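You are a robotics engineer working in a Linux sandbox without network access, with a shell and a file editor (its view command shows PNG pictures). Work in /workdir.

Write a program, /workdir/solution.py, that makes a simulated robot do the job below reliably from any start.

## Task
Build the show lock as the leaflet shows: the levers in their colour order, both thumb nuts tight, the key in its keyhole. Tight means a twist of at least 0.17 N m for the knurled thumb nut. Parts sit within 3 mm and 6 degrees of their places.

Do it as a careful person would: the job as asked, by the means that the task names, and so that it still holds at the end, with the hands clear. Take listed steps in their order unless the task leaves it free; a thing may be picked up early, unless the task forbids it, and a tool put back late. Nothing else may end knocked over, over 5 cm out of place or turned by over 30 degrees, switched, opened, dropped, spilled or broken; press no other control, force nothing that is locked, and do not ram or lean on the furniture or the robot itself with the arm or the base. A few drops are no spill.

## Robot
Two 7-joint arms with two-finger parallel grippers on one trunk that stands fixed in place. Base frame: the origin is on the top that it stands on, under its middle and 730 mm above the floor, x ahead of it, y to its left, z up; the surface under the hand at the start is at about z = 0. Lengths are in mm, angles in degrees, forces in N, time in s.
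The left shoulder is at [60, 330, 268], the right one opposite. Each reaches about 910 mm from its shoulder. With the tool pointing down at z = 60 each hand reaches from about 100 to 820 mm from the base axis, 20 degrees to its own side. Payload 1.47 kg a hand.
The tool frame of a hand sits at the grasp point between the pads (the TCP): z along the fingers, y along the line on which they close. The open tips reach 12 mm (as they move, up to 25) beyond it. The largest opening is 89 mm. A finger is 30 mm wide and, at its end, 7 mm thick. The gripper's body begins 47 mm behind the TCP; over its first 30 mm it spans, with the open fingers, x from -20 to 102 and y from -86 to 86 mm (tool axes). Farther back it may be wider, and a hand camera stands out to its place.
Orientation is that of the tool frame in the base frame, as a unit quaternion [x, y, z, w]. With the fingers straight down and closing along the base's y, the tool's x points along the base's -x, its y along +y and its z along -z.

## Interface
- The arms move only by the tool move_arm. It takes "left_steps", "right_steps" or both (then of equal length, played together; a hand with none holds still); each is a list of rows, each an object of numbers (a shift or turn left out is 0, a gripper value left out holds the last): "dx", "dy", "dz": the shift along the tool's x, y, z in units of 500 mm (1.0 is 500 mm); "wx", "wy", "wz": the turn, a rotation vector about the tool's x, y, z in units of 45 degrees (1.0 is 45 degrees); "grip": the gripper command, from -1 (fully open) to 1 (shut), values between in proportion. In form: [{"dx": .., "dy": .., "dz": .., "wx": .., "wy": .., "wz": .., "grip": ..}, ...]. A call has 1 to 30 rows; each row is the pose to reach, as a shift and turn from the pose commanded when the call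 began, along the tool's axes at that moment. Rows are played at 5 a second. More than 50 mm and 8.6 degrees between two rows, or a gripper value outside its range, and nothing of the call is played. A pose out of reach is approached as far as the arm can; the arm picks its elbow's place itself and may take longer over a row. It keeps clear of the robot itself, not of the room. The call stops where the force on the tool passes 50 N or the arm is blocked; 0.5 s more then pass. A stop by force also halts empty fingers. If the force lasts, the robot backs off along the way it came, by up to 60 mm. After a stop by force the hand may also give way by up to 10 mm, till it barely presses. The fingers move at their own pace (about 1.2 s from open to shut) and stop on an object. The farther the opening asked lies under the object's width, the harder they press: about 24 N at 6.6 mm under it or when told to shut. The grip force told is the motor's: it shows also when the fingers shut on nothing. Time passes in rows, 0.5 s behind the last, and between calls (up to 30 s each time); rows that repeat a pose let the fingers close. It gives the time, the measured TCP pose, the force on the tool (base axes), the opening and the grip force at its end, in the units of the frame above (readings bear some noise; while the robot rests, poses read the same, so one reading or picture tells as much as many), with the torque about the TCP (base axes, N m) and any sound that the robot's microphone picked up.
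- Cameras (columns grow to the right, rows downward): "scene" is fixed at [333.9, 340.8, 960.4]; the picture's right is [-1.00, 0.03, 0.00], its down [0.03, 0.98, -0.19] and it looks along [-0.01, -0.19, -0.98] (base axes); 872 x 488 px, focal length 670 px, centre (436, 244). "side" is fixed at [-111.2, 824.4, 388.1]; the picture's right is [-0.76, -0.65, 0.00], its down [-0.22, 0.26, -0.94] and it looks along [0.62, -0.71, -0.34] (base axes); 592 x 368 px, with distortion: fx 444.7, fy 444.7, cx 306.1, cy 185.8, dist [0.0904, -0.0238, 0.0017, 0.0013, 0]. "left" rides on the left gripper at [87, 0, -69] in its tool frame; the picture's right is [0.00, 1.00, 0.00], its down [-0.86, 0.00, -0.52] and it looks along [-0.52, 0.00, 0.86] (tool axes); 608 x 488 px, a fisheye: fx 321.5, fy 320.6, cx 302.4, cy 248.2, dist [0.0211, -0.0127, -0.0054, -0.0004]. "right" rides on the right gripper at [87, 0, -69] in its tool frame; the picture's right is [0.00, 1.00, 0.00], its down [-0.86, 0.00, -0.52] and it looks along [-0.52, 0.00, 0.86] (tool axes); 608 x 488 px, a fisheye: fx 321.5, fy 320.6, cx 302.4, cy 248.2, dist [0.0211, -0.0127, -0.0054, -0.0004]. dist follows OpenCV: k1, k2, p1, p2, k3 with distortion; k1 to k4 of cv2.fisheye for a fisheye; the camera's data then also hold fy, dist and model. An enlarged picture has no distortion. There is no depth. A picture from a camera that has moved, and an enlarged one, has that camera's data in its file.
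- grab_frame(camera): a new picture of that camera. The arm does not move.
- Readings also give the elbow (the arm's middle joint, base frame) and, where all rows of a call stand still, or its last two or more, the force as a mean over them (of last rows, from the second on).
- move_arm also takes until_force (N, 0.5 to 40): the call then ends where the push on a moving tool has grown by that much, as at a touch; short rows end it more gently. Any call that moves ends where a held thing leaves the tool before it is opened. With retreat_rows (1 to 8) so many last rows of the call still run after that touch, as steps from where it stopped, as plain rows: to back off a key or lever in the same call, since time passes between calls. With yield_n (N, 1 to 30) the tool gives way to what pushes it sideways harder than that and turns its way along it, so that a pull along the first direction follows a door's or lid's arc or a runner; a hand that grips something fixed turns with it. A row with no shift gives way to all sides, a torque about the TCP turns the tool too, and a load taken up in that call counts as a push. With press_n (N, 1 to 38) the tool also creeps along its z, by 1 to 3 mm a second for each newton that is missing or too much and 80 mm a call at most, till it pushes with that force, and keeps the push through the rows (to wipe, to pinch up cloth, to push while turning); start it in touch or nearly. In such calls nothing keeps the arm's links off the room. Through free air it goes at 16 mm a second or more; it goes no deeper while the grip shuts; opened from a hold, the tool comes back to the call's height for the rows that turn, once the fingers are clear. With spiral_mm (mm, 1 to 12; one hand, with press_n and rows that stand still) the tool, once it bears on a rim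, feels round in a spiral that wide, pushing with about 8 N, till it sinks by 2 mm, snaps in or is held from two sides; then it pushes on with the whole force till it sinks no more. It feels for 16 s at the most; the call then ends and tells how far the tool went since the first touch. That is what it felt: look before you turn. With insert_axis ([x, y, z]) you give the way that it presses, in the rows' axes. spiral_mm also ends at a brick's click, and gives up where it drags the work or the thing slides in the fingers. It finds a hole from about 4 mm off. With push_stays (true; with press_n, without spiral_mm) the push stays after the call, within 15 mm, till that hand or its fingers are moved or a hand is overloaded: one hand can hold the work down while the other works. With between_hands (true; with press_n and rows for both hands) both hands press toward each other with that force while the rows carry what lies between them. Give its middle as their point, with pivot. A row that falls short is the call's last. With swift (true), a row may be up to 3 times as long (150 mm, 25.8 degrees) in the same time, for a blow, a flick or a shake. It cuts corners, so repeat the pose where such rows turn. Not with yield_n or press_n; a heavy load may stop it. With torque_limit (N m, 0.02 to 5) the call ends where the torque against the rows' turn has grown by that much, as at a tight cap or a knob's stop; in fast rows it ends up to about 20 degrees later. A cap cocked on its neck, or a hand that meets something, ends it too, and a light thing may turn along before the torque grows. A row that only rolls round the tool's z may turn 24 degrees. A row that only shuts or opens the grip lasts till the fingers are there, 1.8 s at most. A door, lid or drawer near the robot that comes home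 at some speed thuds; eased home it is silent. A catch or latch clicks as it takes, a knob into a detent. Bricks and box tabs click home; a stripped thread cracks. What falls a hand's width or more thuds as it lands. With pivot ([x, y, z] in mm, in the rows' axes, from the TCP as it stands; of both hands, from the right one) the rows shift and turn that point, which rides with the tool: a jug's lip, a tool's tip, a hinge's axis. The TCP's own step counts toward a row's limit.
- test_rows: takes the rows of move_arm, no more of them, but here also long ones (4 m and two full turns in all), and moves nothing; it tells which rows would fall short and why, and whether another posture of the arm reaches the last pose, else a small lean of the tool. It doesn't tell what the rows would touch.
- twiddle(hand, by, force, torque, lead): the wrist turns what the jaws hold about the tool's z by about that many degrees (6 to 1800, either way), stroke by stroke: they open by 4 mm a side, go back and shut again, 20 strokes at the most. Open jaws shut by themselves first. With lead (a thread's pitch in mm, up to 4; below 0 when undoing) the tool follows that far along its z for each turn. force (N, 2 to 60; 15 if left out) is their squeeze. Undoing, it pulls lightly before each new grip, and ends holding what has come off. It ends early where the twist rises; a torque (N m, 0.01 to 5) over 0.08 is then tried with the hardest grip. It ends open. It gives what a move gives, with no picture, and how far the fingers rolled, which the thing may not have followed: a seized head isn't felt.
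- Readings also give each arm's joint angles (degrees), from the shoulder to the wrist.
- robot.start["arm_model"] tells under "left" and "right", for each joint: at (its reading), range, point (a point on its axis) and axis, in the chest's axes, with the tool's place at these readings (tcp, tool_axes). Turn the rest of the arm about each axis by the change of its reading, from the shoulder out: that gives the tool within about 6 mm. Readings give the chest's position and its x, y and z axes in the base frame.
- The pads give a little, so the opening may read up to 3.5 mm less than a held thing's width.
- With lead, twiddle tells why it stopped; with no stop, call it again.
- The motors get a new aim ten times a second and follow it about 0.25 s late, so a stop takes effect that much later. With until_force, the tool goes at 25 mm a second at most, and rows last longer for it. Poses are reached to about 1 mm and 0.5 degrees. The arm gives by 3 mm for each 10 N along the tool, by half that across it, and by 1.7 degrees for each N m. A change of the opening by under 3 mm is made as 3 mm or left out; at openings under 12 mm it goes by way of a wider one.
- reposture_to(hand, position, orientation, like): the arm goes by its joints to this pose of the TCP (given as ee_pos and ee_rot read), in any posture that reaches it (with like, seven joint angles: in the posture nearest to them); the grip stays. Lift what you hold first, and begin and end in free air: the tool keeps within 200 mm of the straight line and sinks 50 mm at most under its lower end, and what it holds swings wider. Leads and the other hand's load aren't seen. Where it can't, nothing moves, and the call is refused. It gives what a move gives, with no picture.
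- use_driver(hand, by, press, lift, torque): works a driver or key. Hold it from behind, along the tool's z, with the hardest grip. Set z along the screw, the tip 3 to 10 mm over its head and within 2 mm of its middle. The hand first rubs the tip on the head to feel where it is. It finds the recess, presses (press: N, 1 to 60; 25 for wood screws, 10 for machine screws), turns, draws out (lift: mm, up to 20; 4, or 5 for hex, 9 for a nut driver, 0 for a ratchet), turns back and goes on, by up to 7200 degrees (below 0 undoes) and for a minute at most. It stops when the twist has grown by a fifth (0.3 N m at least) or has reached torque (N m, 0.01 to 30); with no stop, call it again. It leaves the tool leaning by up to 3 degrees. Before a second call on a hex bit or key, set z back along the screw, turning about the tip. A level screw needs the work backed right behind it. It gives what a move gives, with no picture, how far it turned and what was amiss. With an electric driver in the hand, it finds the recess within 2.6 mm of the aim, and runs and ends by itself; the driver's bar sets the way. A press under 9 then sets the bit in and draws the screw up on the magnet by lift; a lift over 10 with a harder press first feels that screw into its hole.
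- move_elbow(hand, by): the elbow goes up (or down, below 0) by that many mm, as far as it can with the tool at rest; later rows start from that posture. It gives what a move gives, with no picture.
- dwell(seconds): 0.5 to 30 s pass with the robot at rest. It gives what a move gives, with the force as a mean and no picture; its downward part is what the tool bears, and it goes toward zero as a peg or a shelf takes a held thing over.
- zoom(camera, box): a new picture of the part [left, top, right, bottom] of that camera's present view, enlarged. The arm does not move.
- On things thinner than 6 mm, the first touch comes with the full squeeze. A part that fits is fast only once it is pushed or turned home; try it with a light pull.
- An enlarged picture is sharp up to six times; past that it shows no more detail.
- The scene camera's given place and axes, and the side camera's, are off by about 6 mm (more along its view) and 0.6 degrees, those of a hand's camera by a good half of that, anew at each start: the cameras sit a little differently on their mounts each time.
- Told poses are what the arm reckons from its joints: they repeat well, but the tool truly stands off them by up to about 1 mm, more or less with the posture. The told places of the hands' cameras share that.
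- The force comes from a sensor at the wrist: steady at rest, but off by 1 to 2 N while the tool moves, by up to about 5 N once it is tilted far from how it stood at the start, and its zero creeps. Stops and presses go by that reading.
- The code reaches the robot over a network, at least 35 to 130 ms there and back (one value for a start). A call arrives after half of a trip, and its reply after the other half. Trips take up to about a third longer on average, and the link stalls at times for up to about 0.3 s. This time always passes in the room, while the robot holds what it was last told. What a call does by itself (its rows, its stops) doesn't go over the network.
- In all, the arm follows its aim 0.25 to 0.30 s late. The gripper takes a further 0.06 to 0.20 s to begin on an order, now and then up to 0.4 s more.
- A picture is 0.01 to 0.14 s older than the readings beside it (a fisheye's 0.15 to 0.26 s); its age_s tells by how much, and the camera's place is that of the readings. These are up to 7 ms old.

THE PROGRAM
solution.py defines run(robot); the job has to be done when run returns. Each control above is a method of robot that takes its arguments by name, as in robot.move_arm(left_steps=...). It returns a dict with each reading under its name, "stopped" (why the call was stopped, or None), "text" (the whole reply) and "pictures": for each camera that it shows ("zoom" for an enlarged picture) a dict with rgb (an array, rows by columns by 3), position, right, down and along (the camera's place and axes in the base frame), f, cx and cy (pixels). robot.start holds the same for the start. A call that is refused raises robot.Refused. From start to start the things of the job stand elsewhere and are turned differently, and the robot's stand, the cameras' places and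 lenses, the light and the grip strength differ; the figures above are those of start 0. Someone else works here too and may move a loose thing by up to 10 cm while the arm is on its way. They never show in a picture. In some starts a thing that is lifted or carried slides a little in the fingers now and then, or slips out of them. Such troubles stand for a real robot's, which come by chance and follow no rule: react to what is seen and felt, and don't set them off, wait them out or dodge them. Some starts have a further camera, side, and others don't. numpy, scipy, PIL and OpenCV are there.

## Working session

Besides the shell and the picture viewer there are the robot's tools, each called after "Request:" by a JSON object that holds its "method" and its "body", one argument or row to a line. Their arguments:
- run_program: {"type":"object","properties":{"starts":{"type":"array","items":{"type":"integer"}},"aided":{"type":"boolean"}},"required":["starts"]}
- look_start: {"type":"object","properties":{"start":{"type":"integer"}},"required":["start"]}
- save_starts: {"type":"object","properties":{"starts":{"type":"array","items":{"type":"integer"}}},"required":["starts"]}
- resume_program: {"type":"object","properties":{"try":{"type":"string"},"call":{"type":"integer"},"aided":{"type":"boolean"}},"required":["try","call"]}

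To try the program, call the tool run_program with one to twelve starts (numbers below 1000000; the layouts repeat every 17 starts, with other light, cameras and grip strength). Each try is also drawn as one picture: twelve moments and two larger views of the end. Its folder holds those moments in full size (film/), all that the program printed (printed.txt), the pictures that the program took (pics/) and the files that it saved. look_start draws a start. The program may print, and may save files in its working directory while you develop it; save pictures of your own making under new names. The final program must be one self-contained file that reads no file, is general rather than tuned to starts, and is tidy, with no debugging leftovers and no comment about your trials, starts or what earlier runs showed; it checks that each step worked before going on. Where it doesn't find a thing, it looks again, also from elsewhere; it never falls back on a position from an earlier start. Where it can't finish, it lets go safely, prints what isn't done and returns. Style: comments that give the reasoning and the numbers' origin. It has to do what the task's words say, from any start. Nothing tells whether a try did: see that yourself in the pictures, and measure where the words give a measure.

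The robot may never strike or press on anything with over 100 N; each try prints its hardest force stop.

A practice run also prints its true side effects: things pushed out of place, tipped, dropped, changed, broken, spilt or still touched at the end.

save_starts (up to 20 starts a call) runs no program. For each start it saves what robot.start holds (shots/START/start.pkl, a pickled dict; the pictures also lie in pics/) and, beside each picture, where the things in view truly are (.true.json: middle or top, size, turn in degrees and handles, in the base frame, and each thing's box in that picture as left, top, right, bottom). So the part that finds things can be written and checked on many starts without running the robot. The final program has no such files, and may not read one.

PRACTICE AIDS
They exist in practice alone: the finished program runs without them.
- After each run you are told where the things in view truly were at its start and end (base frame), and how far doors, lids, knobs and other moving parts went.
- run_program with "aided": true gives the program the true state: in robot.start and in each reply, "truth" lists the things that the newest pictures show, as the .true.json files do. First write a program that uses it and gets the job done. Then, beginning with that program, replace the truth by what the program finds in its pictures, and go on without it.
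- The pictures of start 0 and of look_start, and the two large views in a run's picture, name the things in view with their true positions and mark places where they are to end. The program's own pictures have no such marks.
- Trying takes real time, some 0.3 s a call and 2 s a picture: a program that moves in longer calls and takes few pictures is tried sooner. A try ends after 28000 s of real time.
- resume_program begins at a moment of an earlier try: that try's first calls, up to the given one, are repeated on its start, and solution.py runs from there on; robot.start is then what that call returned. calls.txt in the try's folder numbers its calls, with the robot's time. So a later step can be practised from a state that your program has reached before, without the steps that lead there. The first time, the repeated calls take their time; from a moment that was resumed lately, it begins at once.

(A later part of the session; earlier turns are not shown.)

```bash
cd /workdir; cat src/00_head.py src/10_geometry.py src/20_shapes.py src/25_parts.py
```

```text
"""Builds the show lock as its leaflet shows.

The hand cameras do all the seeing. Each thing has an edge model; colour says where to look,
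and fitting the model to an enlarged picture says exactly where it is. The cameras are first
calibrated on the lock case. Before a part goes in, the part in the fingers and the case are
measured from the same spot, so that slips and the arm's own errors cancel. Every step is
checked by touch and by sight before the next begins.

Sizes were measured on close pictures of the parts, seats on the leaflet's view from above.
"""
from collections import namedtuple
from contextlib import suppress
from dataclasses import dataclass, field
from functools import cache, cached_property
from itertools import chain, product

import cv2
import numpy as np
from numpy.linalg import inv
from scipy.optimize import least_squares
from scipy.spatial import ConvexHull
from scipy.spatial.transform import Rotation


class Trouble(Exception):
    """A step did not work out; it may be worth another attempt."""


# ---------------------------------------------------------------------------------------
# Poses: 4 x 4 matrices, millimetres and degrees
# ---------------------------------------------------------------------------------------

UP = np.array([0.0, 0.0, 1.0])


def pose(x=0.0, y=0.0, z=0.0, yaw=0.0, pitch=0.0, roll=0.0):
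    T = np.eye(4)
    T[:3, :3] = Rotation.from_euler("ZYX", [yaw, pitch, roll], degrees=True).as_matrix()
    T[:3, 3] = x, y, z
    return T


def step(v):
    """The pose of a 6-vector: a shift and a rotation vector in degrees."""
    T = np.eye(4)
    T[:3, :3] = cv2.Rodrigues(np.radians(np.asarray(v[3:], float)))[0]
    T[:3, 3] = v[:3]
    return T


def between(A, B):
    """The 6-vector that leads from A to B, in A's axes."""
    D = inv(A) @ B
    return np.r_[D[:3, 3], Rotation.from_matrix(D[:3, :3]).as_rotvec(degrees=True)]


def apply(T, points):
    return np.asarray(points, float) @ T[:3, :3].T + T[:3, 3]


def unit(v):
    return v / (np.linalg.norm(v, axis=-1, keepdims=True) + 1e-12)


def angle(a, b):
    return np.degrees(np.arccos(np.clip(unit(a) @ unit(b), -1, 1)))


def raised(T, dz):
    return pose(z=dz) @ T


def yaw_of(T):
    return np.degrees(np.arctan2(T[1, 0], T[0, 0]))


def lean_of(T):
    """Angle between the pose's z axis and straight up."""
    return angle(T[:3, 2], UP)


def wrap(angle, period=360.0):
    return (angle + period / 2) % period - period / 2


def downward(x, y, z, yaw, tilt=0.0):
    """Tool pointing down, its camera looking toward yaw; tilt swings the fingers that way."""
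    return pose(x, y, z, yaw, pitch=180 - tilt)


# ---------------------------------------------------------------------------------------
# Shapes: stacks of prisms, whose edges are matched with the pictures
# ---------------------------------------------------------------------------------------

def arc(x, y, r, a0=0.0, a1=360.0):
    a = np.radians(np.linspace(a0, a1, int(abs(a1 - a0) / 7.5) + 2))
    return np.c_[x + r * np.cos(a), y + r * np.sin(a)]


def rect(x0, x1, y0, y1, r=0.0):
    return np.vstack([arc(x1 - r, y0 + r, r, -90, 0), arc(x1 - r, y1 - r, r, 0, 90),
                      arc(x0 + r, y1 - r, r, 90, 180), arc(x0 + r, y0 + r, r, 180, 270)])


def outline(*pieces):
    return np.vstack(pieces).astype(float)


def keyhole(x, y, r, width, length):
    """A round hole with a slot that runs toward -y."""
    a = np.degrees(np.arcsin(width / 2 / r))
    return outline(arc(x, y, r, a - 90, 270 - a),
                   [x - width / 2, y - length], [x + width / 2, y - length])


def at_height(points, z):
    return np.c_[points, np.full(len(points), z)]


def rim_edges(line, z, spacing):
    """Rows of point, tangent, outward normal and 1, which marks an edge as sharp."""
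    sides = np.roll(line, -1, 0) - line
    lengths = np.linalg.norm(sides, axis=1)
    ends = np.cumsum(lengths)
    count = max(12, int(ends[-1] / spacing))
    s = (np.arange(count) + 0.5) * ends[-1] / count
    i = np.searchsorted(ends, s)
    t = sides[i] / lengths[i, None]
    xy = line[i] + t * (s - ends[i] + lengths[i])[:, None]
    return np.c_[at_height(xy, z), at_height(t, 0), at_height(t[:, ::-1] * [1, -1], 0), np.ones(count)]


def side_edges(line, z0, z1, spacing):
    """The same for lines up the sides; a blunt one shows only to an eye that grazes it."""
    line = line[np.linalg.norm(np.roll(line, -1, 0) - line, axis=1) > 1e-6]
    after = unit(np.roll(line, -1, 0) - line)
    before = np.roll(after, 1, 0)
    bend = np.linalg.norm(after - before, axis=1) / 2
    rest = np.c_[np.tile([0, 0, 1], (len(line), 1)),
                 at_height(unit(after + before)[:, ::-1] * [1, -1], 0), np.where(bend > 0.25, 1, bend)]
    return np.vstack([np.c_[at_height(line, z), rest] for z in np.arange(z0 + 0.5, z1, spacing)])


# Outlines run anticlockwise. edges names those that show well from above: top, foot, sides.
Prism = namedtuple("Prism", "outer z0 z1 holes edges frame", defaults=((), "top", np.eye(4)))


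class Shape:
    CELL = 0.25

    def __init__(self, *prisms, spacing=1.0):
        self.prisms, self.spacing = prisms, spacing
        self.blocks = [apply(p.frame, np.vstack([at_height(p.outer, p.z0), at_height(p.outer, p.z1)]))
                       for p in prisms]
        self.corners = np.vstack(self.blocks)
        self.low, self.high = self.corners.min(0), self.corners.max(0)
        self.centre = (self.low + self.high) / 2
        self.radius = np.linalg.norm(self.corners - self.centre, axis=1).max()
        self._sample_edges()
        self._fill_cells()

    def _sample_edges(self):
        found = [np.zeros((0, 13))]
        for p in self.prisms:
            holes = [h[::-1] for h in p.holes]
            rims = {"top": ([p.outer, *holes], p.z1), "foot": ([p.outer], p.z0), "under": (holes, p.z0)}
            rows = [rim_edges(line, z, self.spacing) for name, (lines, z) in rims.items()
                    if name in p.edges for line in lines]
            if "sides" in p.edges:
                rows.append(side_edges(p.outer, p.z0, p.z1, self.spacing))
            for r in rows:
                # A probe lies just off the surface; if it can be seen, so can its edge.
                probes, R = r[:, :3] + 0.45 * r[:, 6:9] + [0, 0, 0.1], p.frame[:3, :3].T
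                found.append(np.c_[apply(p.frame, r[:, :3]), r[:, 3:6] @ R, r[:, 6:9] @ R,
                                   apply(p.frame, probes), r[:, 9]])
        self.points, self.tangents, self.outward, self.probes, self.bend = np.split(
            np.vstack(found), (3, 6, 9, 12), axis=1)

    def _fill_cells(self):
        """For each cell of the plan: the heights between which there is material."""
        self.origin = self.low[:2] - 1
        width, height = ((self.high[:2] + 1 - self.origin) / self.CELL).astype(int) + 1
        self.bottom = np.full((height, width), np.inf, np.float32)
        self.top = np.full((height, width), -np.inf, np.float32)
        for p, block in zip(self.prisms, self.blocks):
            pieces = [(p.outer, p.holes, p.z0, p.z1)]
            if lean_of(p.frame) > 1:
                # A prism on its side is filled with thin upright ones, one for each of its sides.
                a, b = np.split(block, 2)
                pieces = [(q[:, :2], (), *sorted((q[0, 2], block[:, 2].mean())))
                          for q in np.stack([a, np.roll(a, 1, 0), np.roll(b, 1, 0), b], 1)]
            for outer, holes, z0, z1 in pieces:
                mask = np.zeros((height, width), np.uint8)
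                for line, value in [(outer, 1)] + [(h, 0) for h in holes]:
                    cells = np.round((line - self.origin) / self.CELL * 16).astype(np.int32)
                    cv2.fillPoly(mask, [cells], value, shift=4)
                self.bottom[mask > 0] = np.minimum(self.bottom[mask > 0], z0)
                self.top[mask > 0] = np.maximum(self.top[mask > 0], z1)

    @cached_property
    def whole(self):
        """The shape with all its edges, for when it is seen from the side or from below."""
        return Shape(*(p._replace(edges="top foot under sides") for p in self.prisms),
                     spacing=self.spacing)

    def contains(self, points):
        cells = np.round((points[..., :2] - self.origin) / self.CELL).astype(int)
        i = np.clip(cells[..., 1], 0, self.top.shape[0] - 1)
        j = np.clip(cells[..., 0], 0, self.top.shape[1] - 1)
        return (points[..., 2] > self.bottom[i, j]) & (points[..., 2] < self.top[i, j])

    def hides(self, points, eye):
        """Which points this shape hides from the eye (both in the shape's frame)."""
        rays = eye - points
        rays[np.abs(rays) < 1e-9] = 1e-9
        a, b = (self.low - points) / rays, (self.high - points) / rays
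        enter = np.maximum(np.minimum(a, b).max(1), 0)
        leave = np.minimum(np.maximum(a, b).min(1), 1)
        hidden = np.zeros(len(points), bool)
        hit = leave > enter
        t = enter[hit, None] + (leave - enter)[hit, None] * np.linspace(0.01, 0.99, 60)
        hidden[hit] = self.contains(points[hit, None] + t[..., None] * rays[hit, None]).any(1)
        return hidden

    def shows(self, eye):
        """Which of its own edge points the eye sees, and not end on."""
        rays = unit(eye - self.points)
        across = np.linalg.norm(np.cross(rays, self.tangents), axis=1)
        seen = (across > 0.3) & (np.abs((rays * self.outward).sum(1)) < 1.01 * across * self.bend[:, 0])
        seen[seen] = ~self.hides(self.probes[seen], eye)
        return seen

    @cached_property
    def balance(self):
        """Its centre of mass."""
        i, j = np.nonzero(self.top > self.bottom)
        middles = np.c_[self.origin + np.c_[j, i] * self.CELL, (self.top[i, j] + self.bottom[i, j]) / 2]
        return np.average(middles, 0, self.top[i, j] - self.bottom[i, j])

    @cached_property
    def hull(self):
        return ConvexHull(self.corners - self.balance).equations

    def settles(self, down):
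        """Which of its directions ends up pointing down if it is let go with this one down.

        It tips onto the face of its hull that lies under its centre of mass, again and again.
        """
        face = None
        while face != (face := np.argmin(self.hull[:, :3] @ down / self.hull[:, 3])):
            down = self.hull[face, :3]
        return down

    def lowest(self, T):
        return apply(T, self.corners)[:, 2].min()

    def laid(self, T, down):
        """T, turned so that this direction of the shape points down, and set on the table."""
        axis = np.cross(T[:3, :3] @ down, -UP) + [1e-9, 0, 0]
        middle = pose(*apply(T, self.centre))
        T = middle @ step(np.r_[0, 0, 0, unit(axis) * angle(T[:3, :3] @ down, -UP)]) @ inv(middle) @ T
        return raised(T, -self.lowest(T))

    def settled(self, T):
        """A measured pose, rid of small errors if it is one at rest on the table."""
        down, resting = -T[2, :3], self.settles(-T[2, :3])
        if abs(self.lowest(T)) > 2:
            return T
        return self.laid(T, resting if angle(down, resting) < 60 / self.radius else down)


# ---------------------------------------------------------------------------------------
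# The lock. The case's frame: middle of its board on the table, x toward the notched wall
# ---------------------------------------------------------------------------------------

FLOOR, RIM, COVER_TOP, STUD_TOP = 22.7, 46.7, 50.75, 62.0
PIVOT, FOLLOWER_SEAT, KEYWAY = (-22, 2), (-45, 26), (2, -27)
STUDS = (-50, -32), (50, 19.5)


def case_shape():
    wall = outline([64, -9.6], [61.1, -9.6], arc(58.7, -40.7, 2.4, 0, -90),
                   arc(-58.7, -40.7, 2.4, -90, -180), arc(-58.7, 40.7, 2.4, 180, 90),
                   arc(58.7, 40.7, 2.4, 90, 0), arc(58.7, 40.7, 5.3, 0, 90),
                   arc(-58.7, 40.7, 5.3, 90, 180), arc(-58.7, -40.7, 5.3, 180, 270),
                   arc(58.7, -40.7, 5.3, 270, 360))
    fittings = [Prism(arc(*FOLLOWER_SEAT, 9.6), FLOOR, 26.2, [arc(*FOLLOWER_SEAT, 7.8)]),
                Prism(outline(arc(*KEYWAY, 10.4, -72, 252), arc(*KEYWAY, 8.1, 247, -67)),
                      FLOOR, 26.7),
                Prism(arc(*PIVOT, 3), FLOOR, 44, edges=""),
                Prism(arc(*PIVOT, 1.85), FLOOR, 46.5)]
    fittings += [Prism(arc(4, y, 1.15), FLOOR, 32.9) for y in (27.4, 38.6)]
    for stud in STUDS:
        fittings += [Prism(arc(*stud, 4.7), FLOOR, 46.9),
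                     Prism(arc(*stud, 3), FLOOR, STUD_TOP - 1.5, edges=""),
                     Prism(arc(*stud, 2), FLOOR, STUD_TOP)]
    return Shape(Prism(rect(-84.75, 84.75, -61.75, 61.75), 0, 19.05),
                 Prism(rect(-64, 64, -46, 46, 5.3), 19.05, FLOOR, edges="foot"),
                 Prism(wall, FLOOR, RIM), Prism(rect(61.1, 64, 13.6, 25.3), FLOOR, RIM),
                 *fittings, spacing=1.5)


CASE = case_shape()
LATCH = Shape(Prism(outline([-51, -5.8], [-46.2, -5.8], [-46.2, -2.85], [23.1, -2.85],
                            [23.1, 2.85], [-46.2, 2.85], [-46.2, 5.8], [-51, 5.8]), 0, 8),
              Prism(outline([23.1, -6.7], [51, -6.7], [51, -5.1], [41, 6.7], [23.1, 6.7]), 0, 20),
              spacing=0.7)
BOLT = Shape(Prism(outline([-56, -8], arc(-20, -10, 5, 156, 24), [18.5, -8], [18.5, 8], [-56, 8]),
                   0, 3.55, [rect(-47.5, -28.5, -3.5, 3.5, 3.49)]),
             Prism(rect(18.5, 55.85, -10.8, 10.8), 0.6, 20.55, edges="top foot"),
             Prism(rect(-5, -0.9, -2.35, 2.35), 0, 21.5), spacing=0.8)
FOLLOWER = Shape(Prism(arc(0, 0, 6.7), 0, 9.3, edges="foot"),
                 Prism(outline(arc(0, 0, 9.5, -71.3, 71.3), arc(0, 11, 3.05, 0, 180),
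                               arc(0, 0, 9.5, 108.7, 251.3), arc(0, -11, 3.05, 180, 360)),
                       9.3, 16.2, edges="top foot"),
                 Prism(arc(0, 0, 6.8), 16.2, 32, [rect(-4, 4, -4, 4)]), spacing=0.5)
SLEEVE = Shape(Prism(outline(arc(0, 0, 7.5, -72.1, 252.1), arc(0, 0, 3.85, 233, -53)), 0, 23,
                     edges="top foot"), spacing=0.4)
LEVER = Shape(Prism(outline(arc(-21, 0, 8.47, 110, 250), [-4.5, -15], arc(25.9, -11.9, 3.1, -90, 0),
                            arc(25.9, 11.9, 3.1, 0, 90), [-4.5, 15]), 0, 3,
                    [arc(-21, 0, 3.48), rect(4.5, 11.45, -9.15, 5.65),
                     rect(16.5, 23.45, -9.15, 5.65)]), spacing=0.7)
COLLAR = Shape(Prism(arc(0, 0, 7.5), 0.4, 4.6, [arc(0, 0, 3.45)], "top foot"), spacing=0.4)
COVER = Shape(Prism(rect(-64, 64, -46, 46, 5.15), 0, 3.95,
                    [arc(*FOLLOWER_SEAT, 7.8), keyhole(*KEYWAY, 4.2, 5.1, 12.55),
                     *(arc(*stud, 3.72) for stud in STUDS)], "top foot"),
              Prism(arc(-4, 10, 7), 3.95, 18.6, edges=""),
              Prism(arc(-4, 10, 8.47), 18.6, 22.05, edges="top foot"))
NUT = Shape(Prism(arc(0, 0, 7), 0, 4, [arc(0, 0, 3.15)], ""),
            Prism(arc(0, 0, 11.5), 4, 13, [arc(0, 0, 3.15)]), spacing=0.5)
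KEY = Shape(Prism(arc(0, 0, 3), 0, 53, edges="foot sides"),
            Prism(rect(-1.2, 1.2, -11.7, -2), 6, 17.5, edges=""),
            Prism(arc(0, 0, 12.9), -2, 2, [arc(0, 0, 6)], "top foot under sides",
                  pose(z=64.5, pitch=90)), spacing=0.6)

# What the parts wait on: the key in a block, each lever on a rib of the rack.
BLOCK = Shape(Prism(rect(-22, 22, -22, 22, 3.2), 0, 30, [keyhole(0, 3.85, 3.6, 3.65, 12.35)]),
              spacing=0.8)
KEY_IN_BLOCK = pose(0, 4.1, 6, roll=2)
RIB = Shape(Prism(rect(-42, 42, -30, 30), 0, 10), Prism(rect(-27, 27, -7, 7), 10, 18))
```

```bash
cd /workdir; cat src/30_vision.py src/35_colour.py src/40_arm.py
```

```text
# ---------------------------------------------------------------------------------------
# Pictures: projecting, searching for a shape, fitting it
# ---------------------------------------------------------------------------------------

class View:
    """One picture and its camera; fix is the camera's true pose in the frame of its told one."""

    def __init__(self, picture, fix=np.eye(4), blockers=()):
        self.picture = picture
        self.told = np.eye(4)
        axes = np.array([picture[k] for k in ("right", "down", "along")]).T
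        self.told[:3, :3] = Rotation.from_matrix(axes).as_matrix()
        self.told[:3, 3] = picture["position"]
        self.pose = self.told @ fix
        self.blockers = list(blockers)
        self.image = cv2.GaussianBlur(picture["rgb"].astype(np.float32), (0, 0), 0.8)

    @property
    def eye(self):
        return self.pose[:3, 3]

    def project(self, points):
        p = self.picture
        x, y, z = np.moveaxis((points - self.eye) @ self.pose[:3, :3], -1, 0)
        if p.get("model") == "fisheye":
            r = np.hypot(x, y) + 1e-9
            angle = np.arctan2(r, z)
            scale = angle * np.polyval(np.r_[p["dist"][::-1], 1], angle ** 2) / r
        else:
            scale = 1 / np.maximum(z, 1e-3)
        return np.stack([p["cx"] + p["f"] * scale * x,
                         p["cy"] + p.get("fy", p["f"]) * scale * y], -1)

    def covers(self, uv, margin=4):
        height, width = self.image.shape[:2]
        return ((uv > margin) & (uv < [width - margin, height - margin])).all(-1)

    def colours(self, uv):
        """Colours at an (n, m, 2) array of picture coordinates; pixel centres lie at halves."""
        return cv2.remap(self.image, (uv - 0.5).astype(np.float32), None, cv2.INTER_LINEAR,
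                         borderMode=cv2.BORDER_REPLICATE)

    def shows(self, shape, T, others=()):
        """Which of the shape's edge points are in the picture and not hidden."""
        probes = apply(T, shape.probes)
        seen = shape.shows(apply(inv(T), self.eye)) & self.covers(self.project(probes))
        for other, U in [*others, *self.blockers]:
            seen[seen] = ~other.hides(apply(inv(U), probes[seen]), apply(inv(U), self.eye))
        return seen

    def along(self, point, z):
        """The place at height z that is seen where the point is."""
        return self.eye + (point - self.eye) * (z - self.eye[2]) / (point[2] - self.eye[2])

    def nearer_and_farther(self, shape, T, rises):
        """Poses that look much the same as T from here."""
        centre = apply(T, shape.centre)
        return [pose(*(self.along(centre, centre[2] + rise) - centre)) @ T for rise in rises]

    def model(self, shape, T):
        """The shape with the edges that are of use from this side."""
        return shape if unit(apply(inv(T), self.eye) - shape.centre)[2] > 0.55 else shape.whole


def find_edges(view, points, tangents, reach):
    """Looks across each expected edge, reach mm to either side, for the real one.

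    Returns the picture's normals (in mm per pixel) and how far off each edge is (mm, or nan).
    """
    uv = view.project(points)
    along = unit(view.project(points + 0.1 * tangents) - uv)
    across = along[:, ::-1] * [1, -1]
    mm = np.linalg.norm(points - view.eye, axis=1, keepdims=True) / view.picture["f"]
    span = max(reach / np.median(mm), 2.5)
    offsets = np.arange(-int(span) - 2, int(span) + 3)
    line = uv[:, None] + offsets[:, None] * across[:, None]
    profile = sum(view.colours(line + k * along[:, None]) for k in (-2, 0, 2)) / 3
    slope = np.linalg.norm(profile[:, 2:] - profile[:, :-2], axis=2) / 2
    left, middle, right = slope[:, :-2], slope[:, 1:-1], slope[:, 2:]
    # 2.5 grey levels a pixel stand clear of the grain; nearness counts for more than strength.
    peaks = (middle >= left) & (middle > right) & (middle > 2.5)
    merit = peaks * np.sqrt(middle) * np.exp(-(offsets[2:-2] / span) ** 2)
    k = merit.argmax(1)
    a, b, c = (s[np.arange(len(k)), k] for s in (left, middle, right))
    offset = offsets[2:-2][k] + (a - c) / np.minimum(2 * (a - 2 * b + c), -1e-6)
    return across * mm, np.where(peaks.any(1), offset * mm[:, 0], np.nan)


Fit = namedtuple("Fit", "pose score")


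def fit(shape, T, views, freedom, reach=2.5, others=(), axes=None):
    """Moves the shape from pose T until its edges lie on those of the pictures.

    freedom is how far (mm, degrees) it may plausibly be from T, along and about axes, which
    ride on the shape and are level unless given. Rounded edges make a thing look some 0.15 mm
    fatter or thinner with the light; that is fitted too, lest it be taken for a change of
    distance. The score is the share of the visible edge that is found within 0.3 mm or 1.3 pixels.
    """
    axes = inv(T) @ pose(*apply(T, shape.centre)) if axes is None else axes
    start, stiffness, fat = T @ axes, np.diag(1 / np.square([*freedom, 0.15])), 0.0
    nudges = [axes @ step(0.01 * e) @ inv(axes) for e in np.eye(6)]

    def compare(view, seen):
        local, outward = shape.points[seen] + fat * shape.outward[seen], shape.outward[seen]
        points = apply(T, local)
        normals, miss = find_edges(view, points, shape.tangents[seen] @ T[:3, :3].T, span)
        nudged = np.array([apply(T @ d, local) for d in nudges] + [apply(T, local + 0.01 * outward)])
        return normals, miss, 100 * ((view.project(nudged) - view.project(points)) * normals).sum(2).T

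    for n, span in enumerate(np.r_[np.geomspace(reach, 0.5, 7), 0.5, 0.5]):
        if n % 4 == 0:
            showing = [view.shows(shape, T, others) for view in views]
            if min(seen.sum() for seen in showing) < 20:
                return Fit(T, 0.0)
        normals, miss, J = map(np.concatenate, zip(*map(compare, views, showing)))
        found, move = np.isfinite(miss), np.zeros(7)
        J, miss, strayed = J[found], miss[found], np.r_[between(start, T @ axes), fat]
        for _ in range(4):
            # Neighbouring points err alike, so each counts as a measurement good to 0.4 mm.
            weight = 1 / (1 + ((miss - J @ move) / (0.35 * span)) ** 2) ** 2 / 0.4 ** 2
            move = np.linalg.solve((J.T * weight) @ J + stiffness,
                                   (J.T * weight) @ miss - stiffness @ strayed)
        T, fat = T @ axes @ step(move[:6]) @ inv(axes), np.clip(fat + move[6], -0.3, 0.3)
    limit = np.maximum(0.3, 1.3 * np.linalg.norm(normals[found], axis=1))
    found[found] = np.abs(miss - J @ move) < limit
    # The short edges across a long thing count for as much as all those along it.
    normals = unit(normals)
    weight = (normals @ inv(normals.T @ normals / len(normals) + 0.05 * np.eye(2)) * normals).sum(1)
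    return Fit(T, np.average(found, weights=weight))


def best_fit(shape, starts, *arguments, **options):
    return max((fit(shape, T, *arguments, **options) for T in starts), key=lambda f: f.score)


def plan_grid(x, y, z, half_x, half_y, cell):
    gx, gy = np.meshgrid(np.arange(-half_x, half_x, cell), np.arange(-half_y, half_y, cell))
    return np.stack([gx + x, gy + y, np.full_like(gx, z)], -1)


def search(shape, view, poses, spread, best=5):
    """Slides each of the poses (all about one spot) up to spread mm in x and y over the picture.

    The picture is flattened onto the plane of the shape's edges, where a shift of the shape is
    a shift of its image. Edge directions are compared as doubled angles, so that it does not
    matter which side is the brighter. Returns the best few distinct poses.
    """
    cell = np.clip(shape.radius / 70, 0.3, 1.0)
    spot = np.median(apply(poses[0], shape.points), axis=0)
    spot[:2] = apply(poses[0], shape.centre)[:2]

    def flatten(points):
        rays = points - view.eye
        return (view.eye + rays * ((spot[2] - view.eye[2]) / rays[:, 2:]) - spot) @ [1, 1j, 0]

    drawings = []
    for T in poses:
        seen = shape.shows(apply(inv(T), view.eye))
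        at = flatten(apply(T, shape.points[seen]))
        along = flatten(apply(T, shape.points[seen] + 0.1 * shape.tangents[seen])) - at
        drawings.append((at, -along ** 2 / np.abs(along) / np.abs(along).sum()))
    half = max(np.abs(at).max() for at, _ in drawings) + 2
    uv = view.project(plan_grid(*spot, half + spread, half + spread, cell))
    flat = cv2.GaussianBlur(view.colours(uv), (0, 0), 0.8)
    g = cv2.Sobel(flat, cv2.CV_32F, 1, 0) / 8 + 1j * cv2.Sobel(flat, cv2.CV_32F, 0, 1) / 8
    edges = (g ** 2).sum(2) / ((np.abs(g) ** 2).sum(2) + 4.0 ** 2) * view.covers(uv)
    edges = cv2.GaussianBlur(np.dstack([edges.real, edges.imag]).astype(np.float32), (0, 0), 1.2)
    results = []
    for T, (at, weight) in zip(poses, drawings):
        template = np.zeros((int(2 * half / cell),) * 2 + (2,), np.float32)
        rows, columns = np.round((np.array([at.imag, at.real]) + half) / cell).astype(int)
        np.add.at(template, (rows, columns), np.c_[weight.real, weight.imag])
        _, value, _, (dx, dy) = cv2.minMaxLoc(cv2.matchTemplate(edges, template, cv2.TM_CCORR))
        results.append((value, pose(dx * cell - spread, dy * cell - spread) @ T))
    chosen = []
    for _, T in sorted(results, key=lambda r: -r[0]):
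        if len(chosen) < best and all(np.abs(between(T, U)).max() > 5 for U in chosen):
            chosen.append(T)
    return chosen


# ---------------------------------------------------------------------------------------
# Colours, which say where to look
# ---------------------------------------------------------------------------------------

# Ranges of hue (degrees), saturation and brightness, once the mat is scaled to MAT.
MAT = np.array([96.0, 122.0, 99.0])
COLOURS = {
    "mat": ((85, 175), (0.11, 0.34), (45, 165)),
    "red": ((-15, 11), (0.45, 1), (90, 999)),
    "copper": ((11, 29), (0.5, 1), (90, 999)),
    "wood": ((20, 38), (0.28, 0.62), (95, 999)),
    "brass": ((37, 62), (0.42, 1), (75, 999)),
    "green": ((100, 160), (0.35, 1), (80, 999)),
    "blue": ((195, 240), (0.3, 1), (80, 999)),
    "purple": ((255, 310), (0.25, 1), (80, 999)),
    "steel": ((-30, 330), (0, 0.17), (125, 999)),
    "black": ((-30, 330), (0, 0.35), (0, 88)),
}


def mat_colour(rgb):
    """The mat is the one big greenish area; it tells the light and the camera's colour cast."""
    r, g, b = np.moveaxis(rgb.astype(float), -1, 0)
    return np.median(rgb[(g > 1.1 * r) & (g > 1.05 * b) & (g > 40)], axis=0)


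def coloured(rgb, mat, name):
    hsv = cv2.cvtColor((rgb * (MAT / mat)).astype(np.float32), cv2.COLOR_RGB2HSV)
    hsv[..., 0] = (hsv[..., 0] + 30) % 360 - 30
    low, high = np.transpose(COLOURS[name])
    return ((hsv >= low) & (hsv <= high)).all(-1)


# ---------------------------------------------------------------------------------------
# An arm with its gripper and camera
# ---------------------------------------------------------------------------------------

OPEN = 88.7
CARRY = 165.0       # TCP height at which any held part passes over the key, the tallest thing
ELBOW_ROOM = 240.0  # from this distance to its shoulder on, a hand can take any twist


def tip_reach(gap):
    """How far the finger tips reach beyond the TCP (felt on the table at these openings)."""
    return np.interp(gap, [0, 13, 22, 31, 40, 53, 67, OPEN],
                     [24.8, 25.5, 25.4, 25.0, 24.4, 22.8, 19.8, 12.0])


def finger_shape(gap):
    """Both fingers in the tool's frame: a plate, and a narrower backing that ends short of it.

    They are drawn 0.7 mm too thick, because edges that sink into the soft pads mislead.
    """
    tip, y = tip_reach(gap), gap / 2
    return Shape(*(Prism(rect(-half, half, *sorted((side * near, side * far))), tip - 60, end, (), "")
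                   for side in (1, -1)
                   for half, near, far, end in ((15.5, y - 0.7, y + 7.5, tip + 0.5),
                                                (8.5, y + 7, y + 14, tip - 6))))


@cache
def pad_points(gap):
    """Points just inside both fingers' plates, in the tool's frame."""
    return np.array([(x, side * (gap / 2 + out), tip_reach(gap) - up) for x, side, out, up
                     in product(np.arange(-15, 16, 2.5), (1, -1), (0.8, 5), np.arange(0, 40, 2.5))])


@cache
def hand_points(gap):
    """Points on the hand's outside, in the tool's frame, for keeping it clear of things."""
    tip, y = tip_reach(gap), gap / 2
    half = [(x, y + out, tip - up) for x in (-15, -7, 0, 7, 15) for out in (0, 7) for up in (0, 15)]
    half += [(x, y + 13, tip - 7) for x in (-8, 0, 8)]
    half += [(x, y + out, tip - up) for x in (-14, 14) for out, up in ((0, 39), (14, 40))]
    half += [(0, y + 30, tip - 55), (0, y + 47, tip - 66)]
    half += [(x, b, z) for b in (0, 25, 48) for x, z in ((-20, -47), (24, -47))]
    half += [(x, b, z) for b in (0, 22) for x, z in ((-56, -76), (-56, -116), (68, -72),
                                                     (87, -57), (105, -66), (105, -100))]
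    half += [(r * np.cos(a), r * np.sin(a), z) for a in np.linspace(0, np.pi, 5)
             for r, z in ((45, -130), (45, -190), (55, -250), (55, -310))]
    return np.vstack([half, np.multiply(half, [1, -1, 1])])


def eased(length, stride):
    """Shares of a way, row by row: speeding up and slowing down, no row longer than stride."""
    n = int(1.5 * length / stride) + 2
    u = np.arange(1, n + 1) / n
    return u * u * (3 - 2 * u)


class Arm:
    def __init__(self, robot, side, readings):
        self.robot, self.side, self.readings = robot, side, readings
        self.sign = 1 if side == "left" else -1
        self.shoulder = np.add(robot.start["arm_model"][side]["point"][0],
                               robot.start["chest position"])
        self.lens = robot.start["pictures"][side]
        self.mount = inv(self.pose) @ View(self.lens).told
        self.fix, self.calibrated = np.eye(4), False

    # --- readings

    def call(self, name, **arguments):
        try:
            reply = getattr(self.robot, name)(**arguments)
        except self.robot.Refused as refusal:
            raise Trouble(f"{name} was refused: {refusal}") from refusal
        self.readings.update({k: v for k, v in reply.items() if k.startswith(("left_", "right_"))})
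        return reply

    @property
    def pose(self):
        T = np.eye(4)
        T[:3, :3] = Rotation.from_quat(self.readings[self.side + "_ee_rot"]).as_matrix()
        T[:3, 3] = self.readings[self.side + "_ee_pos"]
        return T

    @property
    def gap(self):
        return self.readings[self.side + "_finger_gap"]

    @property
    def joints(self):
        return self.readings[self.side + "_joint angles"]

    # --- plain moves

    def rows(self, poses):
        rows, start, last = [], self.pose, np.zeros(3)
        for T in poses:
            v = between(start, T)
            other_way = v[3:] * (1 - 360 / (np.linalg.norm(v[3:]) + 1e-9))
            last = min(v[3:], other_way, key=lambda w: np.linalg.norm(w - last))
            rows.append(dict(zip(("dx", "dy", "dz", "wx", "wy", "wz"),
                                 np.r_[v[:3] / 500, last / 45].tolist())))
        return {self.side + "_steps": rows}

    def play(self, poses, **options):
        """Runs through the poses; returns why it was stopped, if it was."""
        for i in range(0, len(poses), 30):
            stopped = self.call("move_arm", **self.rows(poses[i:i + 30]), **options)["stopped"]
            if stopped and "left the tool" in stopped:
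                raise Trouble("the part has slipped out of the fingers")
            if stopped:
                return stopped
        return None

    def line(self, target, stride=30.0, start=None):
        start = self.pose if start is None else start
        v = between(start, target)
        length = max(np.linalg.norm(v[:3]), np.linalg.norm(v[3:]) * stride / 6)
        return [start @ step(v * s) for s in eased(length, stride)]

    def run(self, poses):
        stopped = self.play(poses)
        if stopped:
            raise Trouble(f"the {self.side} arm was stopped: {stopped}")
        if np.abs(between(self.pose, poses[-1])).max() > 6:
            raise Trouble(f"the {self.side} arm has fallen short of its goal")

    def move(self, target, stride=30.0):
        self.run(self.line(target, stride) + [target] * 2)

    def settle(self, target):
        """The motors' aim comes in steps of 1 mm and 0.46 degrees; this finds the nearest."""
        if np.abs(between(self.pose, target)).max() > 2:
            self.move(target, 12)
        for _ in range(4):
            shift, turn = (target - self.pose)[:3, 3], between(self.pose, target)[3:]
            shift *= np.abs(shift) > 0.55
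            turn *= np.abs(turn) > 0.33
            if not shift.any() and not turn.any():
                return
            self.run([pose(*shift) @ self.pose @ step(np.r_[0, 0, 0, turn])] * 3)

    def feel(self, target, force=4.0, stride=2.0):
        """Goes straight to the target but stops at a touch; returns the way that is left."""
        start = self.pose
        v = between(start, target)
        n = int(np.linalg.norm(v[:3]) / stride) + 1
        self.play([start @ step(v * k / n) for k in range(1, n + 1)] + [target], until_force=force)
        return between(self.pose, target)[:3] @ v[:3] / (np.linalg.norm(v[:3]) + 1e-9)

    def set_gap(self, gap):
        grip = float(np.clip(1 - 2 * gap / OPEN, -1, 1))
        self.call("move_arm", **{self.side + "_steps": [{"grip": grip}] * 2})

    # --- longer ways

    def polar(self, T):
        """Bearing and distance from the shoulder, height, the wrist's twist, and its lean."""
        dx, dy = T[:2, 3] - self.shoulder[:2]
        bearing, yaw = np.degrees(np.arctan2(dy, dx)), yaw_of(T) + 180
        lean = between(downward(*T[:3, 3], yaw), T)[3:]
        return np.r_[bearing, np.hypot(dx, dy), T[2, 3], wrap(yaw - bearing - 180), lean]

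    def from_polar(self, p):
        a = np.radians(p[0])
        x, y = self.shoulder[:2] + p[1] * np.array([np.cos(a), np.sin(a)])
        return downward(x, y, p[2], p[3] + p[0] + 180) @ step(np.r_[0, 0, 0, p[4:]])

    def way(self, goal):
        """Up, round the shoulder and down. The wrist never twists through its end stop."""
        a, b = self.polar(self.pose), self.polar(goal)
        joint = self.sign * self.joints[6]
        a[3] = joint + wrap(a[3] - joint)
        corners = [a, *(np.maximum(p, np.r_[-999, ELBOW_ROOM, CARRY, [-999] * 4]) for p in (a, b)), b]
        poses = []
        for p, q in zip(corners, corners[1:]):
            d = q - p
            turn = np.linalg.norm(np.r_[d[0] + d[3], d[4:]]) + np.linalg.norm(d[4:]) / 2
            length = max(np.linalg.norm([np.radians(d[0]) * max(p[1], q[1]), d[1], d[2]]), 5 * turn)
            if length > 0.5:
                poses += [self.from_polar(p + d * s) for s in eased(length, 38)]
        return poses + [goal]

    def reaches(self, goal, *then):
        poses = self.way(goal)
        keep = np.unique(np.linspace(0, len(poses) - 1, 30 - len(then)).round().astype(int))
        try:
            reply = self.call("test_rows", **self.rows([poses[i] for i in keep] + list(then)))
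        except Trouble:
            return False
        return "every row is in reach" in reply["text"]

    def travel(self, goal):
        self.run(self.way(goal) + [goal])

    def unwind(self):
        """Long ways can wind the shoulder's joints against each other, toward their stops."""
        if abs(self.joints[2]) > 70:
            bearing, _, _, twist = self.polar(self.pose)[:4]
            twist = np.clip(twist, -120, 120)
            T = self.from_polar([bearing, 370, 300, twist, 0, 0, 0])
            self.travel(T)
            self.call("reposture_to", hand=self.side, position=T[:3, 3].tolist(),
                      orientation=Rotation.from_matrix(T[:3, :3]).as_quat().tolist(),
                      like=[float(-self.sign * bearing), -20, 0, 120, 0, 75,
                            float(self.sign * twist)])

    def strain(self, T):
        """A rough measure of how awkward a pose is; infinite if it is not worth testing."""
        wrist = np.linalg.norm(apply(T, [0, 0, -300])[:2] - self.shoulder[:2])
        if not 150 < wrist < 735:
            return np.inf
        twist = abs(self.polar(T)[3])
        return (max(0, ELBOW_ROOM - wrist) / 10 + max(0, wrist - 650) / 12
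                + max(0, twist - 140) / 10 + twist / 300)

    # --- seeing

    def aim(self, point, distance, twist, tilt):
        """Takes the camera to where it looks straight at the point; False if it cannot."""
        T = downward(0, 0, 0, self.polar(pose(*point))[0] + 180 + twist, tilt)
        T = pose(*(point - apply(T @ self.mount, [0, 0, distance]))) @ T
        if not self.reaches(T):
            return False
        self.travel(T)
        self.rest()
        return True

    def rest(self):
        """A picture is up to 0.26 s older than its pose, so the arm has to stand still first."""
        self.call("dwell", seconds=0.5)

    def view(self, picture):
        return View(picture, self.fix, [(finger_shape(self.gap), self.pose)])

    def look(self):
        return self.view(self.call("grab_frame", camera=self.side)["pictures"][self.side])

    def look_closely(self, points, margin):
        """An enlarged picture that just holds the points, with a margin (mm) round them."""
        lens = View(self.lens)
        lens.pose = self.pose @ self.mount @ self.fix
        height, width = lens.image.shape[:2]
        uv = np.clip(lens.project(points), 0, [width, height])
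        margin *= self.lens["f"] / np.linalg.norm(points.mean(0) - lens.eye)
        half = np.clip(np.ptp(uv, axis=0).max() / 2 + margin, width / 12, height / 2)
        middle = np.clip((uv.min(0) + uv.max(0)) / 2, half, [width - half, height - half])
        box = np.r_[middle - half, middle + half].tolist()
        return self.view(self.call("zoom", camera=self.side, box=box)["pictures"]["zoom"])
```

```bash
cd /workdir; cat src/45_job.py src/50_table.py
```

```text
# ---------------------------------------------------------------------------------------
# The job: which parts, in what order, where they go and how they are held
# ---------------------------------------------------------------------------------------

# pose is the tool's in the part's frame; the penalty ranks grips that would all do.
Grip = namedtuple("Grip", "pose width penalty", defaults=(0.0,))
# A place where the pads can close on a part, across its x, y or z, or on a round section.
Pinch = namedtuple("Pinch", "point across width")
X, Y, Z, ROUND = 0, 1, 2, None
ALL_ROUND = range(0, 360, 20)
# Any farther, and the camera (positive tilts) or the gripper's body would meet the table.
TILTS = (0, 15, -15, 25, 35, -30, -45, -55)


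def grips(x, y, tip, width, yaws, penalty=0.0):
    """Upright grips with the finger tips at (x, y, tip)."""
    return [Grip(downward(x, y, tip + tip_reach(width), yaw), width, penalty) for yaw in yaws]


def corner_grips(frame, x, z, depth, width, yaws_and_tilts, penalty):
    """Tilted grips. The fingers' lower edge passes through (x, 0, z) and ends depth beyond it."""
    return [Grip(frame @ downward(x, 0, z, yaw, tilt) @ pose(-15 * np.sign(tilt), 0, depth - tip_reach(width)),
                 width, penalty) for yaw, tilt in yaws_and_tilts]


@dataclass(eq=False)
class Part:
    name: str
    shape: Shape
    colour: str
    patch: tuple             # least and greatest area of that colour, seen from above
    period: int = 360        # it is the same after this turn; 0 if it is round
    rests: tuple = (0,)      # heights at which it waits
    seat: np.ndarray = None  # its place in the case
    entry: float = 0.0       # height of its underside just above what it has to go into or over
    grips: list = field(default_factory=list)    # those that it can be put in with
    pinches: list = field(default_factory=list)  # for moving it to a better place first
    turners: list = field(default_factory=list)  # grips for turning it right side up
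    flips: bool = False      # it is the same upside down
    snag: float = 6.0        # least height above its place at which it could get stuck
    pose: np.ndarray = None  # on the table, or in the case once it is seated
    seated: bool = False
    last_seen: np.ndarray = None
    failed: list = field(default_factory=list)   # tool poses at which something went wrong

    @property
    def turns(self):
        return range(0, 360, self.period) if self.period else ALL_ROUND

    def failures(self, T):
        return sum(np.abs(between(T, U)).max() < 15 for U in self.failed)

    def off_upright(self, down):
        """How far it would be from lying as it can be put in from; the key may lie flat."""
        turn = angle(down, -UP)
        return abs(turn - 90) if self.shape is KEY else min(turn, 180 - turn) if self.flips else turn

    def pinch_grips(self):
        """Ways to pinch it however it lies, with the tool tilted about its closing line."""
        floor = self.shape.lowest(self.pose)
        for point, across, width in self.pinches:
            point, axis = apply(self.pose, point), self.pose[:3, Z if across is ROUND else across]
            bearing = np.degrees(np.arctan2(axis[1], axis[0]))
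            if across is ROUND:
                yaws = ALL_ROUND if abs(axis[2]) > 0.95 else (bearing, bearing + 180)
            else:
                yaws = (bearing - 90, bearing + 90) if abs(axis[2]) < 0.35 else ()
            room = point[2] - floor - 0.8
            for yaw, tilt, x in product(yaws, TILTS, (0, -10, 10)):
                # The point lies x off the pads' middle, and as deep in as their low corner lets it.
                a = np.radians(tilt)
                deepest = min(9, (room - (15 - np.sign(a) * x) * abs(np.sin(a))) / np.cos(a))
                for depth in np.arange(deepest, min(2.5, room - 0.1), -2):
                    grip = inv(self.pose) @ downward(*point, yaw, tilt) @ pose(
                        -x, 0, depth - tip_reach(width))
                    if not self.shape.contains(apply(grip, pad_points(width))).any():
                        yield Grip(grip, width, abs(tilt) / 10 + abs(x) / 10 + (9 - depth) / 2)
                        break


def parts_in_order():
    parts = [
        # No finger fits between latch and wall, so it is held where its head sticks out. Where
        # the robot's own body is in the way there, the hand leans over the case.
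        Part("latch bar", LATCH, "steel", (300, 1800), seat=pose(25, 33, FLOOR), entry=RIM + 3,
             grips=grips(43, 0, 3, 13.4, [0]) + corner_grips(pose(), 28, 24, 23, 13.4, [(0, 25)], 6),
             pinches=[Pinch((31, 0, 10), Y, 13.4), Pinch((31, 0, 10), Z, 20),
                      Pinch((37, -4, 10), X, 27.9), Pinch((37, -4, 16), X, 27.9)]),
        # The pivot stands at the very end of the bolt's slot; 0.3 mm inward gives it room.
        Part("bolt", BOLT, "brass", (1300, 4000), seat=pose(21.7, 2, FLOOR), entry=RIM + 3,
             grips=grips(37.25, 0, 7, 37.4, [90, 270]),
             pinches=[Pinch((30, 0, 10.6), Y, 21.6), Pinch((34, 0, 10.6), Z, 20),
                      Pinch((37.2, 0, 11), X, 37.4), Pinch((37.2, 0, 16), X, 37.4)]),
        # Holding the sleeve 3 mm off centre keeps the fingers from the wall.
        Part("sleeve", SLEEVE, "copper", (50, 600), seat=pose(*KEYWAY, FLOOR), entry=FLOOR + 7,
             grips=grips(0, 3, 13, 15, [90, 270]), flips=True, snag=4,
             pinches=[Pinch((0, 0, z), ROUND, 15) for z in (4.5, 11.5, 18.5)]),
        Part("follower", FOLLOWER, "brass", (130, 900), 180, seat=pose(*FOLLOWER_SEAT, FLOOR),
             entry=FLOOR + 7, grips=grips(0, 0, 25.3, 13.6, ALL_ROUND), snag=3.5,
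             pinches=[Pinch((0, 0, z), ROUND, 13.6) for z in (3, 25, 29)])]
    # Levers are held at the window end, where the fingers miss the sleeve. On their ribs the
    # finger tips can reach below them.
    for layer, name in enumerate(("red", "blue", "gold", "green", "purple")):
        parts.append(Part(name + " lever", LEVER, name.replace("gold", "brass"), (700, 2200),
                          rests=(18, 0), seat=pose(-1, 2, FLOOR + 3.55 + 3 * layer), entry=RIM + 3,
                          grips=grips(27, 0, -1.5, 30, [0, 180]) + grips(27, 0, 0.3, 30, [0, 180], 9),
                          pinches=[Pinch((10, 0, 1.5), Y, 30)],
                          turners=corner_grips(pose(z=3, roll=180), 23, 0.2, 0, 30,
                                               [(180, 25), (0, -50)], 3)))
    parts += [
        Part("collar", COLLAR, "steel", (40, 330), 0, (18, 0), seat=pose(*PIVOT, FLOOR + 18.55),
             entry=RIM + 3, grips=grips(0, 0, 0.8, 15, ALL_ROUND), flips=True, snag=3,
             pinches=[Pinch((0, 0, 2.5), ROUND, 15), Pinch((0, 0, 2.5), Z, 4.6)]),
        Part("cover", COVER, "black", (130, 750), rests=(18, 9, 0), seat=pose(0, 0, RIM + 0.1),
             entry=STUD_TOP + 3, grips=grips(-4, 10, 8, 17, [0, 180]),
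             pinches=[Pinch((-4, 10, 17), ROUND, 17)])]
    parts += [Part("nut", NUT, "brass", (250, 750), 0, seat=pose(*stud, RIM + 4.05),
                   entry=STUD_TOP + 3, grips=grips(0, 0, 4.5, 23, ALL_ROUND),
                   pinches=[Pinch((0, 0, 8.5), ROUND, 23)]) for stud in STUDS]
    # A key that lies flat is taken across its bow, by a hand that leans before and after.
    flat = [grip for side in (0, 180) for grip in corner_grips(
        pose(yaw=side, pitch=90), -64.5, -2, 0, 25.8, [(180, -45), (180, -55), (0, 35)], 20)]
    # Its weight is all on its bit's side; with its foot that way too, it stands straight.
    return parts + [Part("key", KEY, "steel", (200, 1000), entry=RIM + 8,
                         seat=pose(KEYWAY[0], KEYWAY[1] - 0.5, FLOOR),
                         grips=grips(0, 0, 57, 4, [90, 270]) + flat,
                         pinches=[Pinch((0, 0, 35), ROUND, 6), Pinch((0, 0, 64.5), Y, 25.8)])]


# ---------------------------------------------------------------------------------------
# The table from above: where the hand has room, and where a part may be
# ---------------------------------------------------------------------------------------

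def disc(size):
    return cv2.getStructuringElement(cv2.MORPH_ELLIPSE, (int(size), int(size)))


def opened(mask, size):
    return cv2.morphologyEx(mask.astype(np.uint8), cv2.MORPH_OPEN, np.ones((size, size))) > 0


def covered(view, uv, things, margin):
    """Which of these picture coordinates the things cover, with a margin in pixels."""
    mask = np.zeros(view.image.shape[:2], np.uint8)
    for shape, T in things:
        for block in shape.blocks:
            cv2.fillConvexPoly(mask, cv2.convexHull(view.project(apply(T, block)).astype(np.int32)), 1)
    mask = cv2.dilate(mask, disc(2 * margin + 1))
    return cv2.remap(mask, uv.astype(np.float32), None, cv2.INTER_NEAREST) > 0


class TableMap:
    CELL = 2.0

    def __init__(self, feet):
        self.grid = plan_grid(330, 150, 0, 430, 610, self.CELL)
        self.free = np.zeros(self.grid.shape[:2], bool)
        self.whiteness = np.zeros(self.free.shape, np.int16)
        self.feet = feet

    def add(self, view):
        """Wherever one picture shows the mat, nothing stands; paper is white in most of them."""
        uv = view.project(self.grid)
        rays = self.grid - view.eye
        good = view.covers(uv) & (np.hypot(rays[..., 0], rays[..., 1]) < -1.3 * rays[..., 2])
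        good &= ~covered(view, uv, view.blockers, 6)
        rgb, mat = view.colours(uv), mat_colour(view.image)
        self.free |= opened(coloured(rgb, mat, "mat") & good, 4)
        self.whiteness += good * (2 * coloured(rgb, mat, "steel") - 1)

    def cells(self, points):
        return np.round((points[..., :2] - self.grid[0, 0, :2]) / self.CELL).astype(np.int32)

    def on_mat(self, points):
        j, i = np.clip(self.cells(points), 0, np.array(self.free.shape[::-1]) - 1).T
        return self.free[i, j].all()

    def explain(self, shape, T):
        """What the pictures showed here is a known thing, which is drawn wherever it now is."""
        mask = np.zeros(self.free.shape, np.uint8)
        cv2.fillConvexPoly(mask, cv2.convexHull(self.cells(apply(T, shape.corners))), 1)
        mask = cv2.dilate(mask, disc(9)) > 0
        self.whiteness[mask] = 0
        if shape.lowest(T) < 5:
            self.free |= mask

    def room(self, things, clutter):
        """Returns a function: by how many mm (up to 16) do these points miss everything?

        clutter is the height assumed for whatever is neither mat nor known. White paper beyond
        the parts is a leaflet, which rises 1.6 mm for each mm, up to 270 mm.
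        """
        white = opened((self.whiteness > 0) & ~self.free & (self.grid[..., 0] > 450), 3)
        paper = np.cumsum(cv2.dilate(white.astype(np.uint8), np.ones((21, 1))), axis=1) > 0
        slope = np.minimum(1.6 * self.CELL * np.cumsum(paper, axis=1), 270)
        # To the left of the last of the mat, the table has ended.
        table = np.cumsum(self.free[::-1], axis=0)[::-1] > 0
        heights = (np.maximum(slope, clutter) * (table & ~self.free)).astype(np.float32)
        for centre, radius in self.feet:
            heights[np.linalg.norm(self.grid[..., :2] - centre, axis=2) < radius] = 999
        for shape, T in things:
            for prism, block in zip(shape.prisms, shape.blocks):
                corners = apply(T, block)
                cells = self.cells(corners)
                upright = lean_of(T @ prism.frame) < 10
                line = cells[len(cells) // 2:] if upright else cv2.convexHull(cells)
                layer = cv2.fillPoly(np.zeros_like(heights), [line], corners[:, 2].max())
                heights = np.maximum(heights, layer)
        margins = np.array([0, 2, 4, 6, 10, 16])
        layers = np.array([cv2.dilate(heights, disc(m + 1)) for m in margins])

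        def room(points):
            j, i = np.clip(self.cells(points), 0, np.array(heights.shape[::-1]) - 1).T
            # Finger tips may just graze what they stand over; the arm gives that much.
            return margins[(points[:, 2] + 0.5 > layers[:, i, j]).all(1)].max(initial=-1)
        return room


def colour_mark(shape):
    """The point of an upright shape that the middle of its patch of colour shows."""
    return {CASE: (0, 0, 30), BLOCK: (0, 0, 30), COVER: (-4, 10, 16), LATCH: (10, 0, 12),
            BOLT: (6, 0, 12)}.get(shape, (0, 0, 0.6 * shape.high[2]))


def patches(view, part, lookalikes=(), fallen=False):
    """Places where the picture shows about as much of the part's colour as the part has.

    A fallen part may show much less of it, and lie on anything.
    """
    cell, half = 1.2, 0.8 * view.eye[2]
    grid = plan_grid(*view.eye[:2], part.rests[0] + colour_mark(part.shape)[2], half, half, cell)
    uv = view.project(grid)
    seen = view.covers(uv) & (np.linalg.norm(grid[..., :2] - view.eye[:2], axis=2) < half)
    seen &= ~covered(view, uv, view.blockers, 6)
    rgb, mat = view.colours(uv), mat_colour(view.image)
    ground, wood = coloured(rgb, mat, "mat"), coloured(rgb, mat, "wood")
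    mask = coloured(rgb, mat, part.colour) & ~ground & seen & ~covered(view, uv, lookalikes, 2)
    mask = cv2.morphologyEx(opened(mask, 2).astype(np.uint8), cv2.MORPH_CLOSE,
                            disc(7 if part.shape.radius > 35 and part.colour == "steel" else 3))
    # Things lie on the mat or on wooden rests; the leaflet's pictures do not.
    ground |= wood & (len(part.rests) > 1 or fallen)
    ground |= coloured(rgb, mat, "black") & fallen
    _, labels, stats, centres = cv2.connectedComponentsWithStats(mask)
    cut = set(labels[cv2.dilate((~seen).astype(np.uint8), disc(5)) > 0])
    least, most = np.multiply(part.patch, (0.3, 1.5) if fallen else 1) / cell ** 2
    found = []
    for label, (_, _, width, depth, count) in enumerate(stats):
        compact = max(width, depth) * cell < 2 * part.shape.radius + part.shape.high[2] + 4
        if label not in cut and compact and least < count < most:
            spot = grid[0, 0] + np.r_[centres[label] * cell, 0]
            near = (np.linalg.norm(grid - spot, axis=2) < part.shape.radius + 25) & seen
            if ground[near].mean() > (0.15 if fallen else 0.3):
                found.append(spot)
    return sorted(found, key=lambda spot: np.linalg.norm(spot - view.eye))


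def yaw_step(shape):
    """Between turns so close together, the part's ends move by less than 3 mm."""
    return np.clip(150 / shape.radius, 2.5, 10)


def recognise(part, view, spot):
    """Tries the part upright, at every turn and resting height, about the spot of its colour."""
    shape, mark, fits = part.shape, colour_mark(part.shape), []
    for rest in part.rests:
        # The cover may have slid half off its rest.
        leans = [(12, 0), (-12, 0), (0, 14), (0, -14)] if rest == 9 else [(0, 0)]
        poses = [pose(*view.along(spot, rest + mark[2]), yaw, *lean) @ inv(pose(*mark))
                 for yaw in np.arange(0, part.period or 1, yaw_step(shape)) for lean in leans]
        starts = search(shape, view, poses, 6 + 0.15 * shape.radius, 4)
        fits.append(best_fit(shape, starts, [view], lying_freedom(shape)))
    return max(fits, key=lambda f: f.score)


@cache
def attitudes(part, level):
    """Directions of the part that may point down, on level ground or else anywhere."""
    # A spiral spreads them evenly, 20 degrees apart.
    z, a = np.linspace(-1, 1, 101), 2.4 * np.arange(101)
    chosen = []
    for down in np.c_[np.sqrt(1 - z * z) * np.cos(a), np.sqrt(1 - z * z) * np.sin(a), z]:
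        down = part.shape.settles(down) if level else down
        # Long things do not come to rest on end, nor the cover with its knob down.
        on_end = np.ptp(part.shape.corners @ down) > 75 or part.shape is COVER and down[2] > 0
        if not on_end and all(angle(apply(pose(yaw=turn), down), other) > 12
                              for other in chosen for turn in part.turns):
            chosen.append(down)
    return chosen


def recognise_fallen(part, view, spot, known, level):
    """Tries the part in those attitudes, on whatever is known to be there."""
    shape, ray = part.shape, np.array([view.along(spot, z) for z in range(70, 0, -1)])
    floor = max(ray[other.contains(apply(inv(T), ray)), 2].max(initial=0) for other, T in known)
    poses = []
    for down in attitudes(part, level):
        T = shape.laid(pose(), down)
        centre = apply(T, shape.centre)
        poses += [pose(*view.along(spot, floor + centre[2]), yaw) @ pose(*-centre) @ T
                  for yaw in np.arange(0, 360, 1.5 * yaw_step(shape))]
    starts = search(shape.whole, view, poses, 10 + 0.6 * shape.radius, 12)
    return best_fit(shape.whole, starts, [view], (9, 9, 9, 12, 12, 12), 3,
                    [thing for thing in known if thing[0] is not COVER])


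def lying_freedom(shape):
    """A thing at rest may have shifted and turned, but hardly risen or tipped."""
    if shape is COVER:
        return 9, 9, 9, 9, 9, 9
    return 9, 9, (5 if shape is CASE else 0.5), 0.3, 0.3, 9
```

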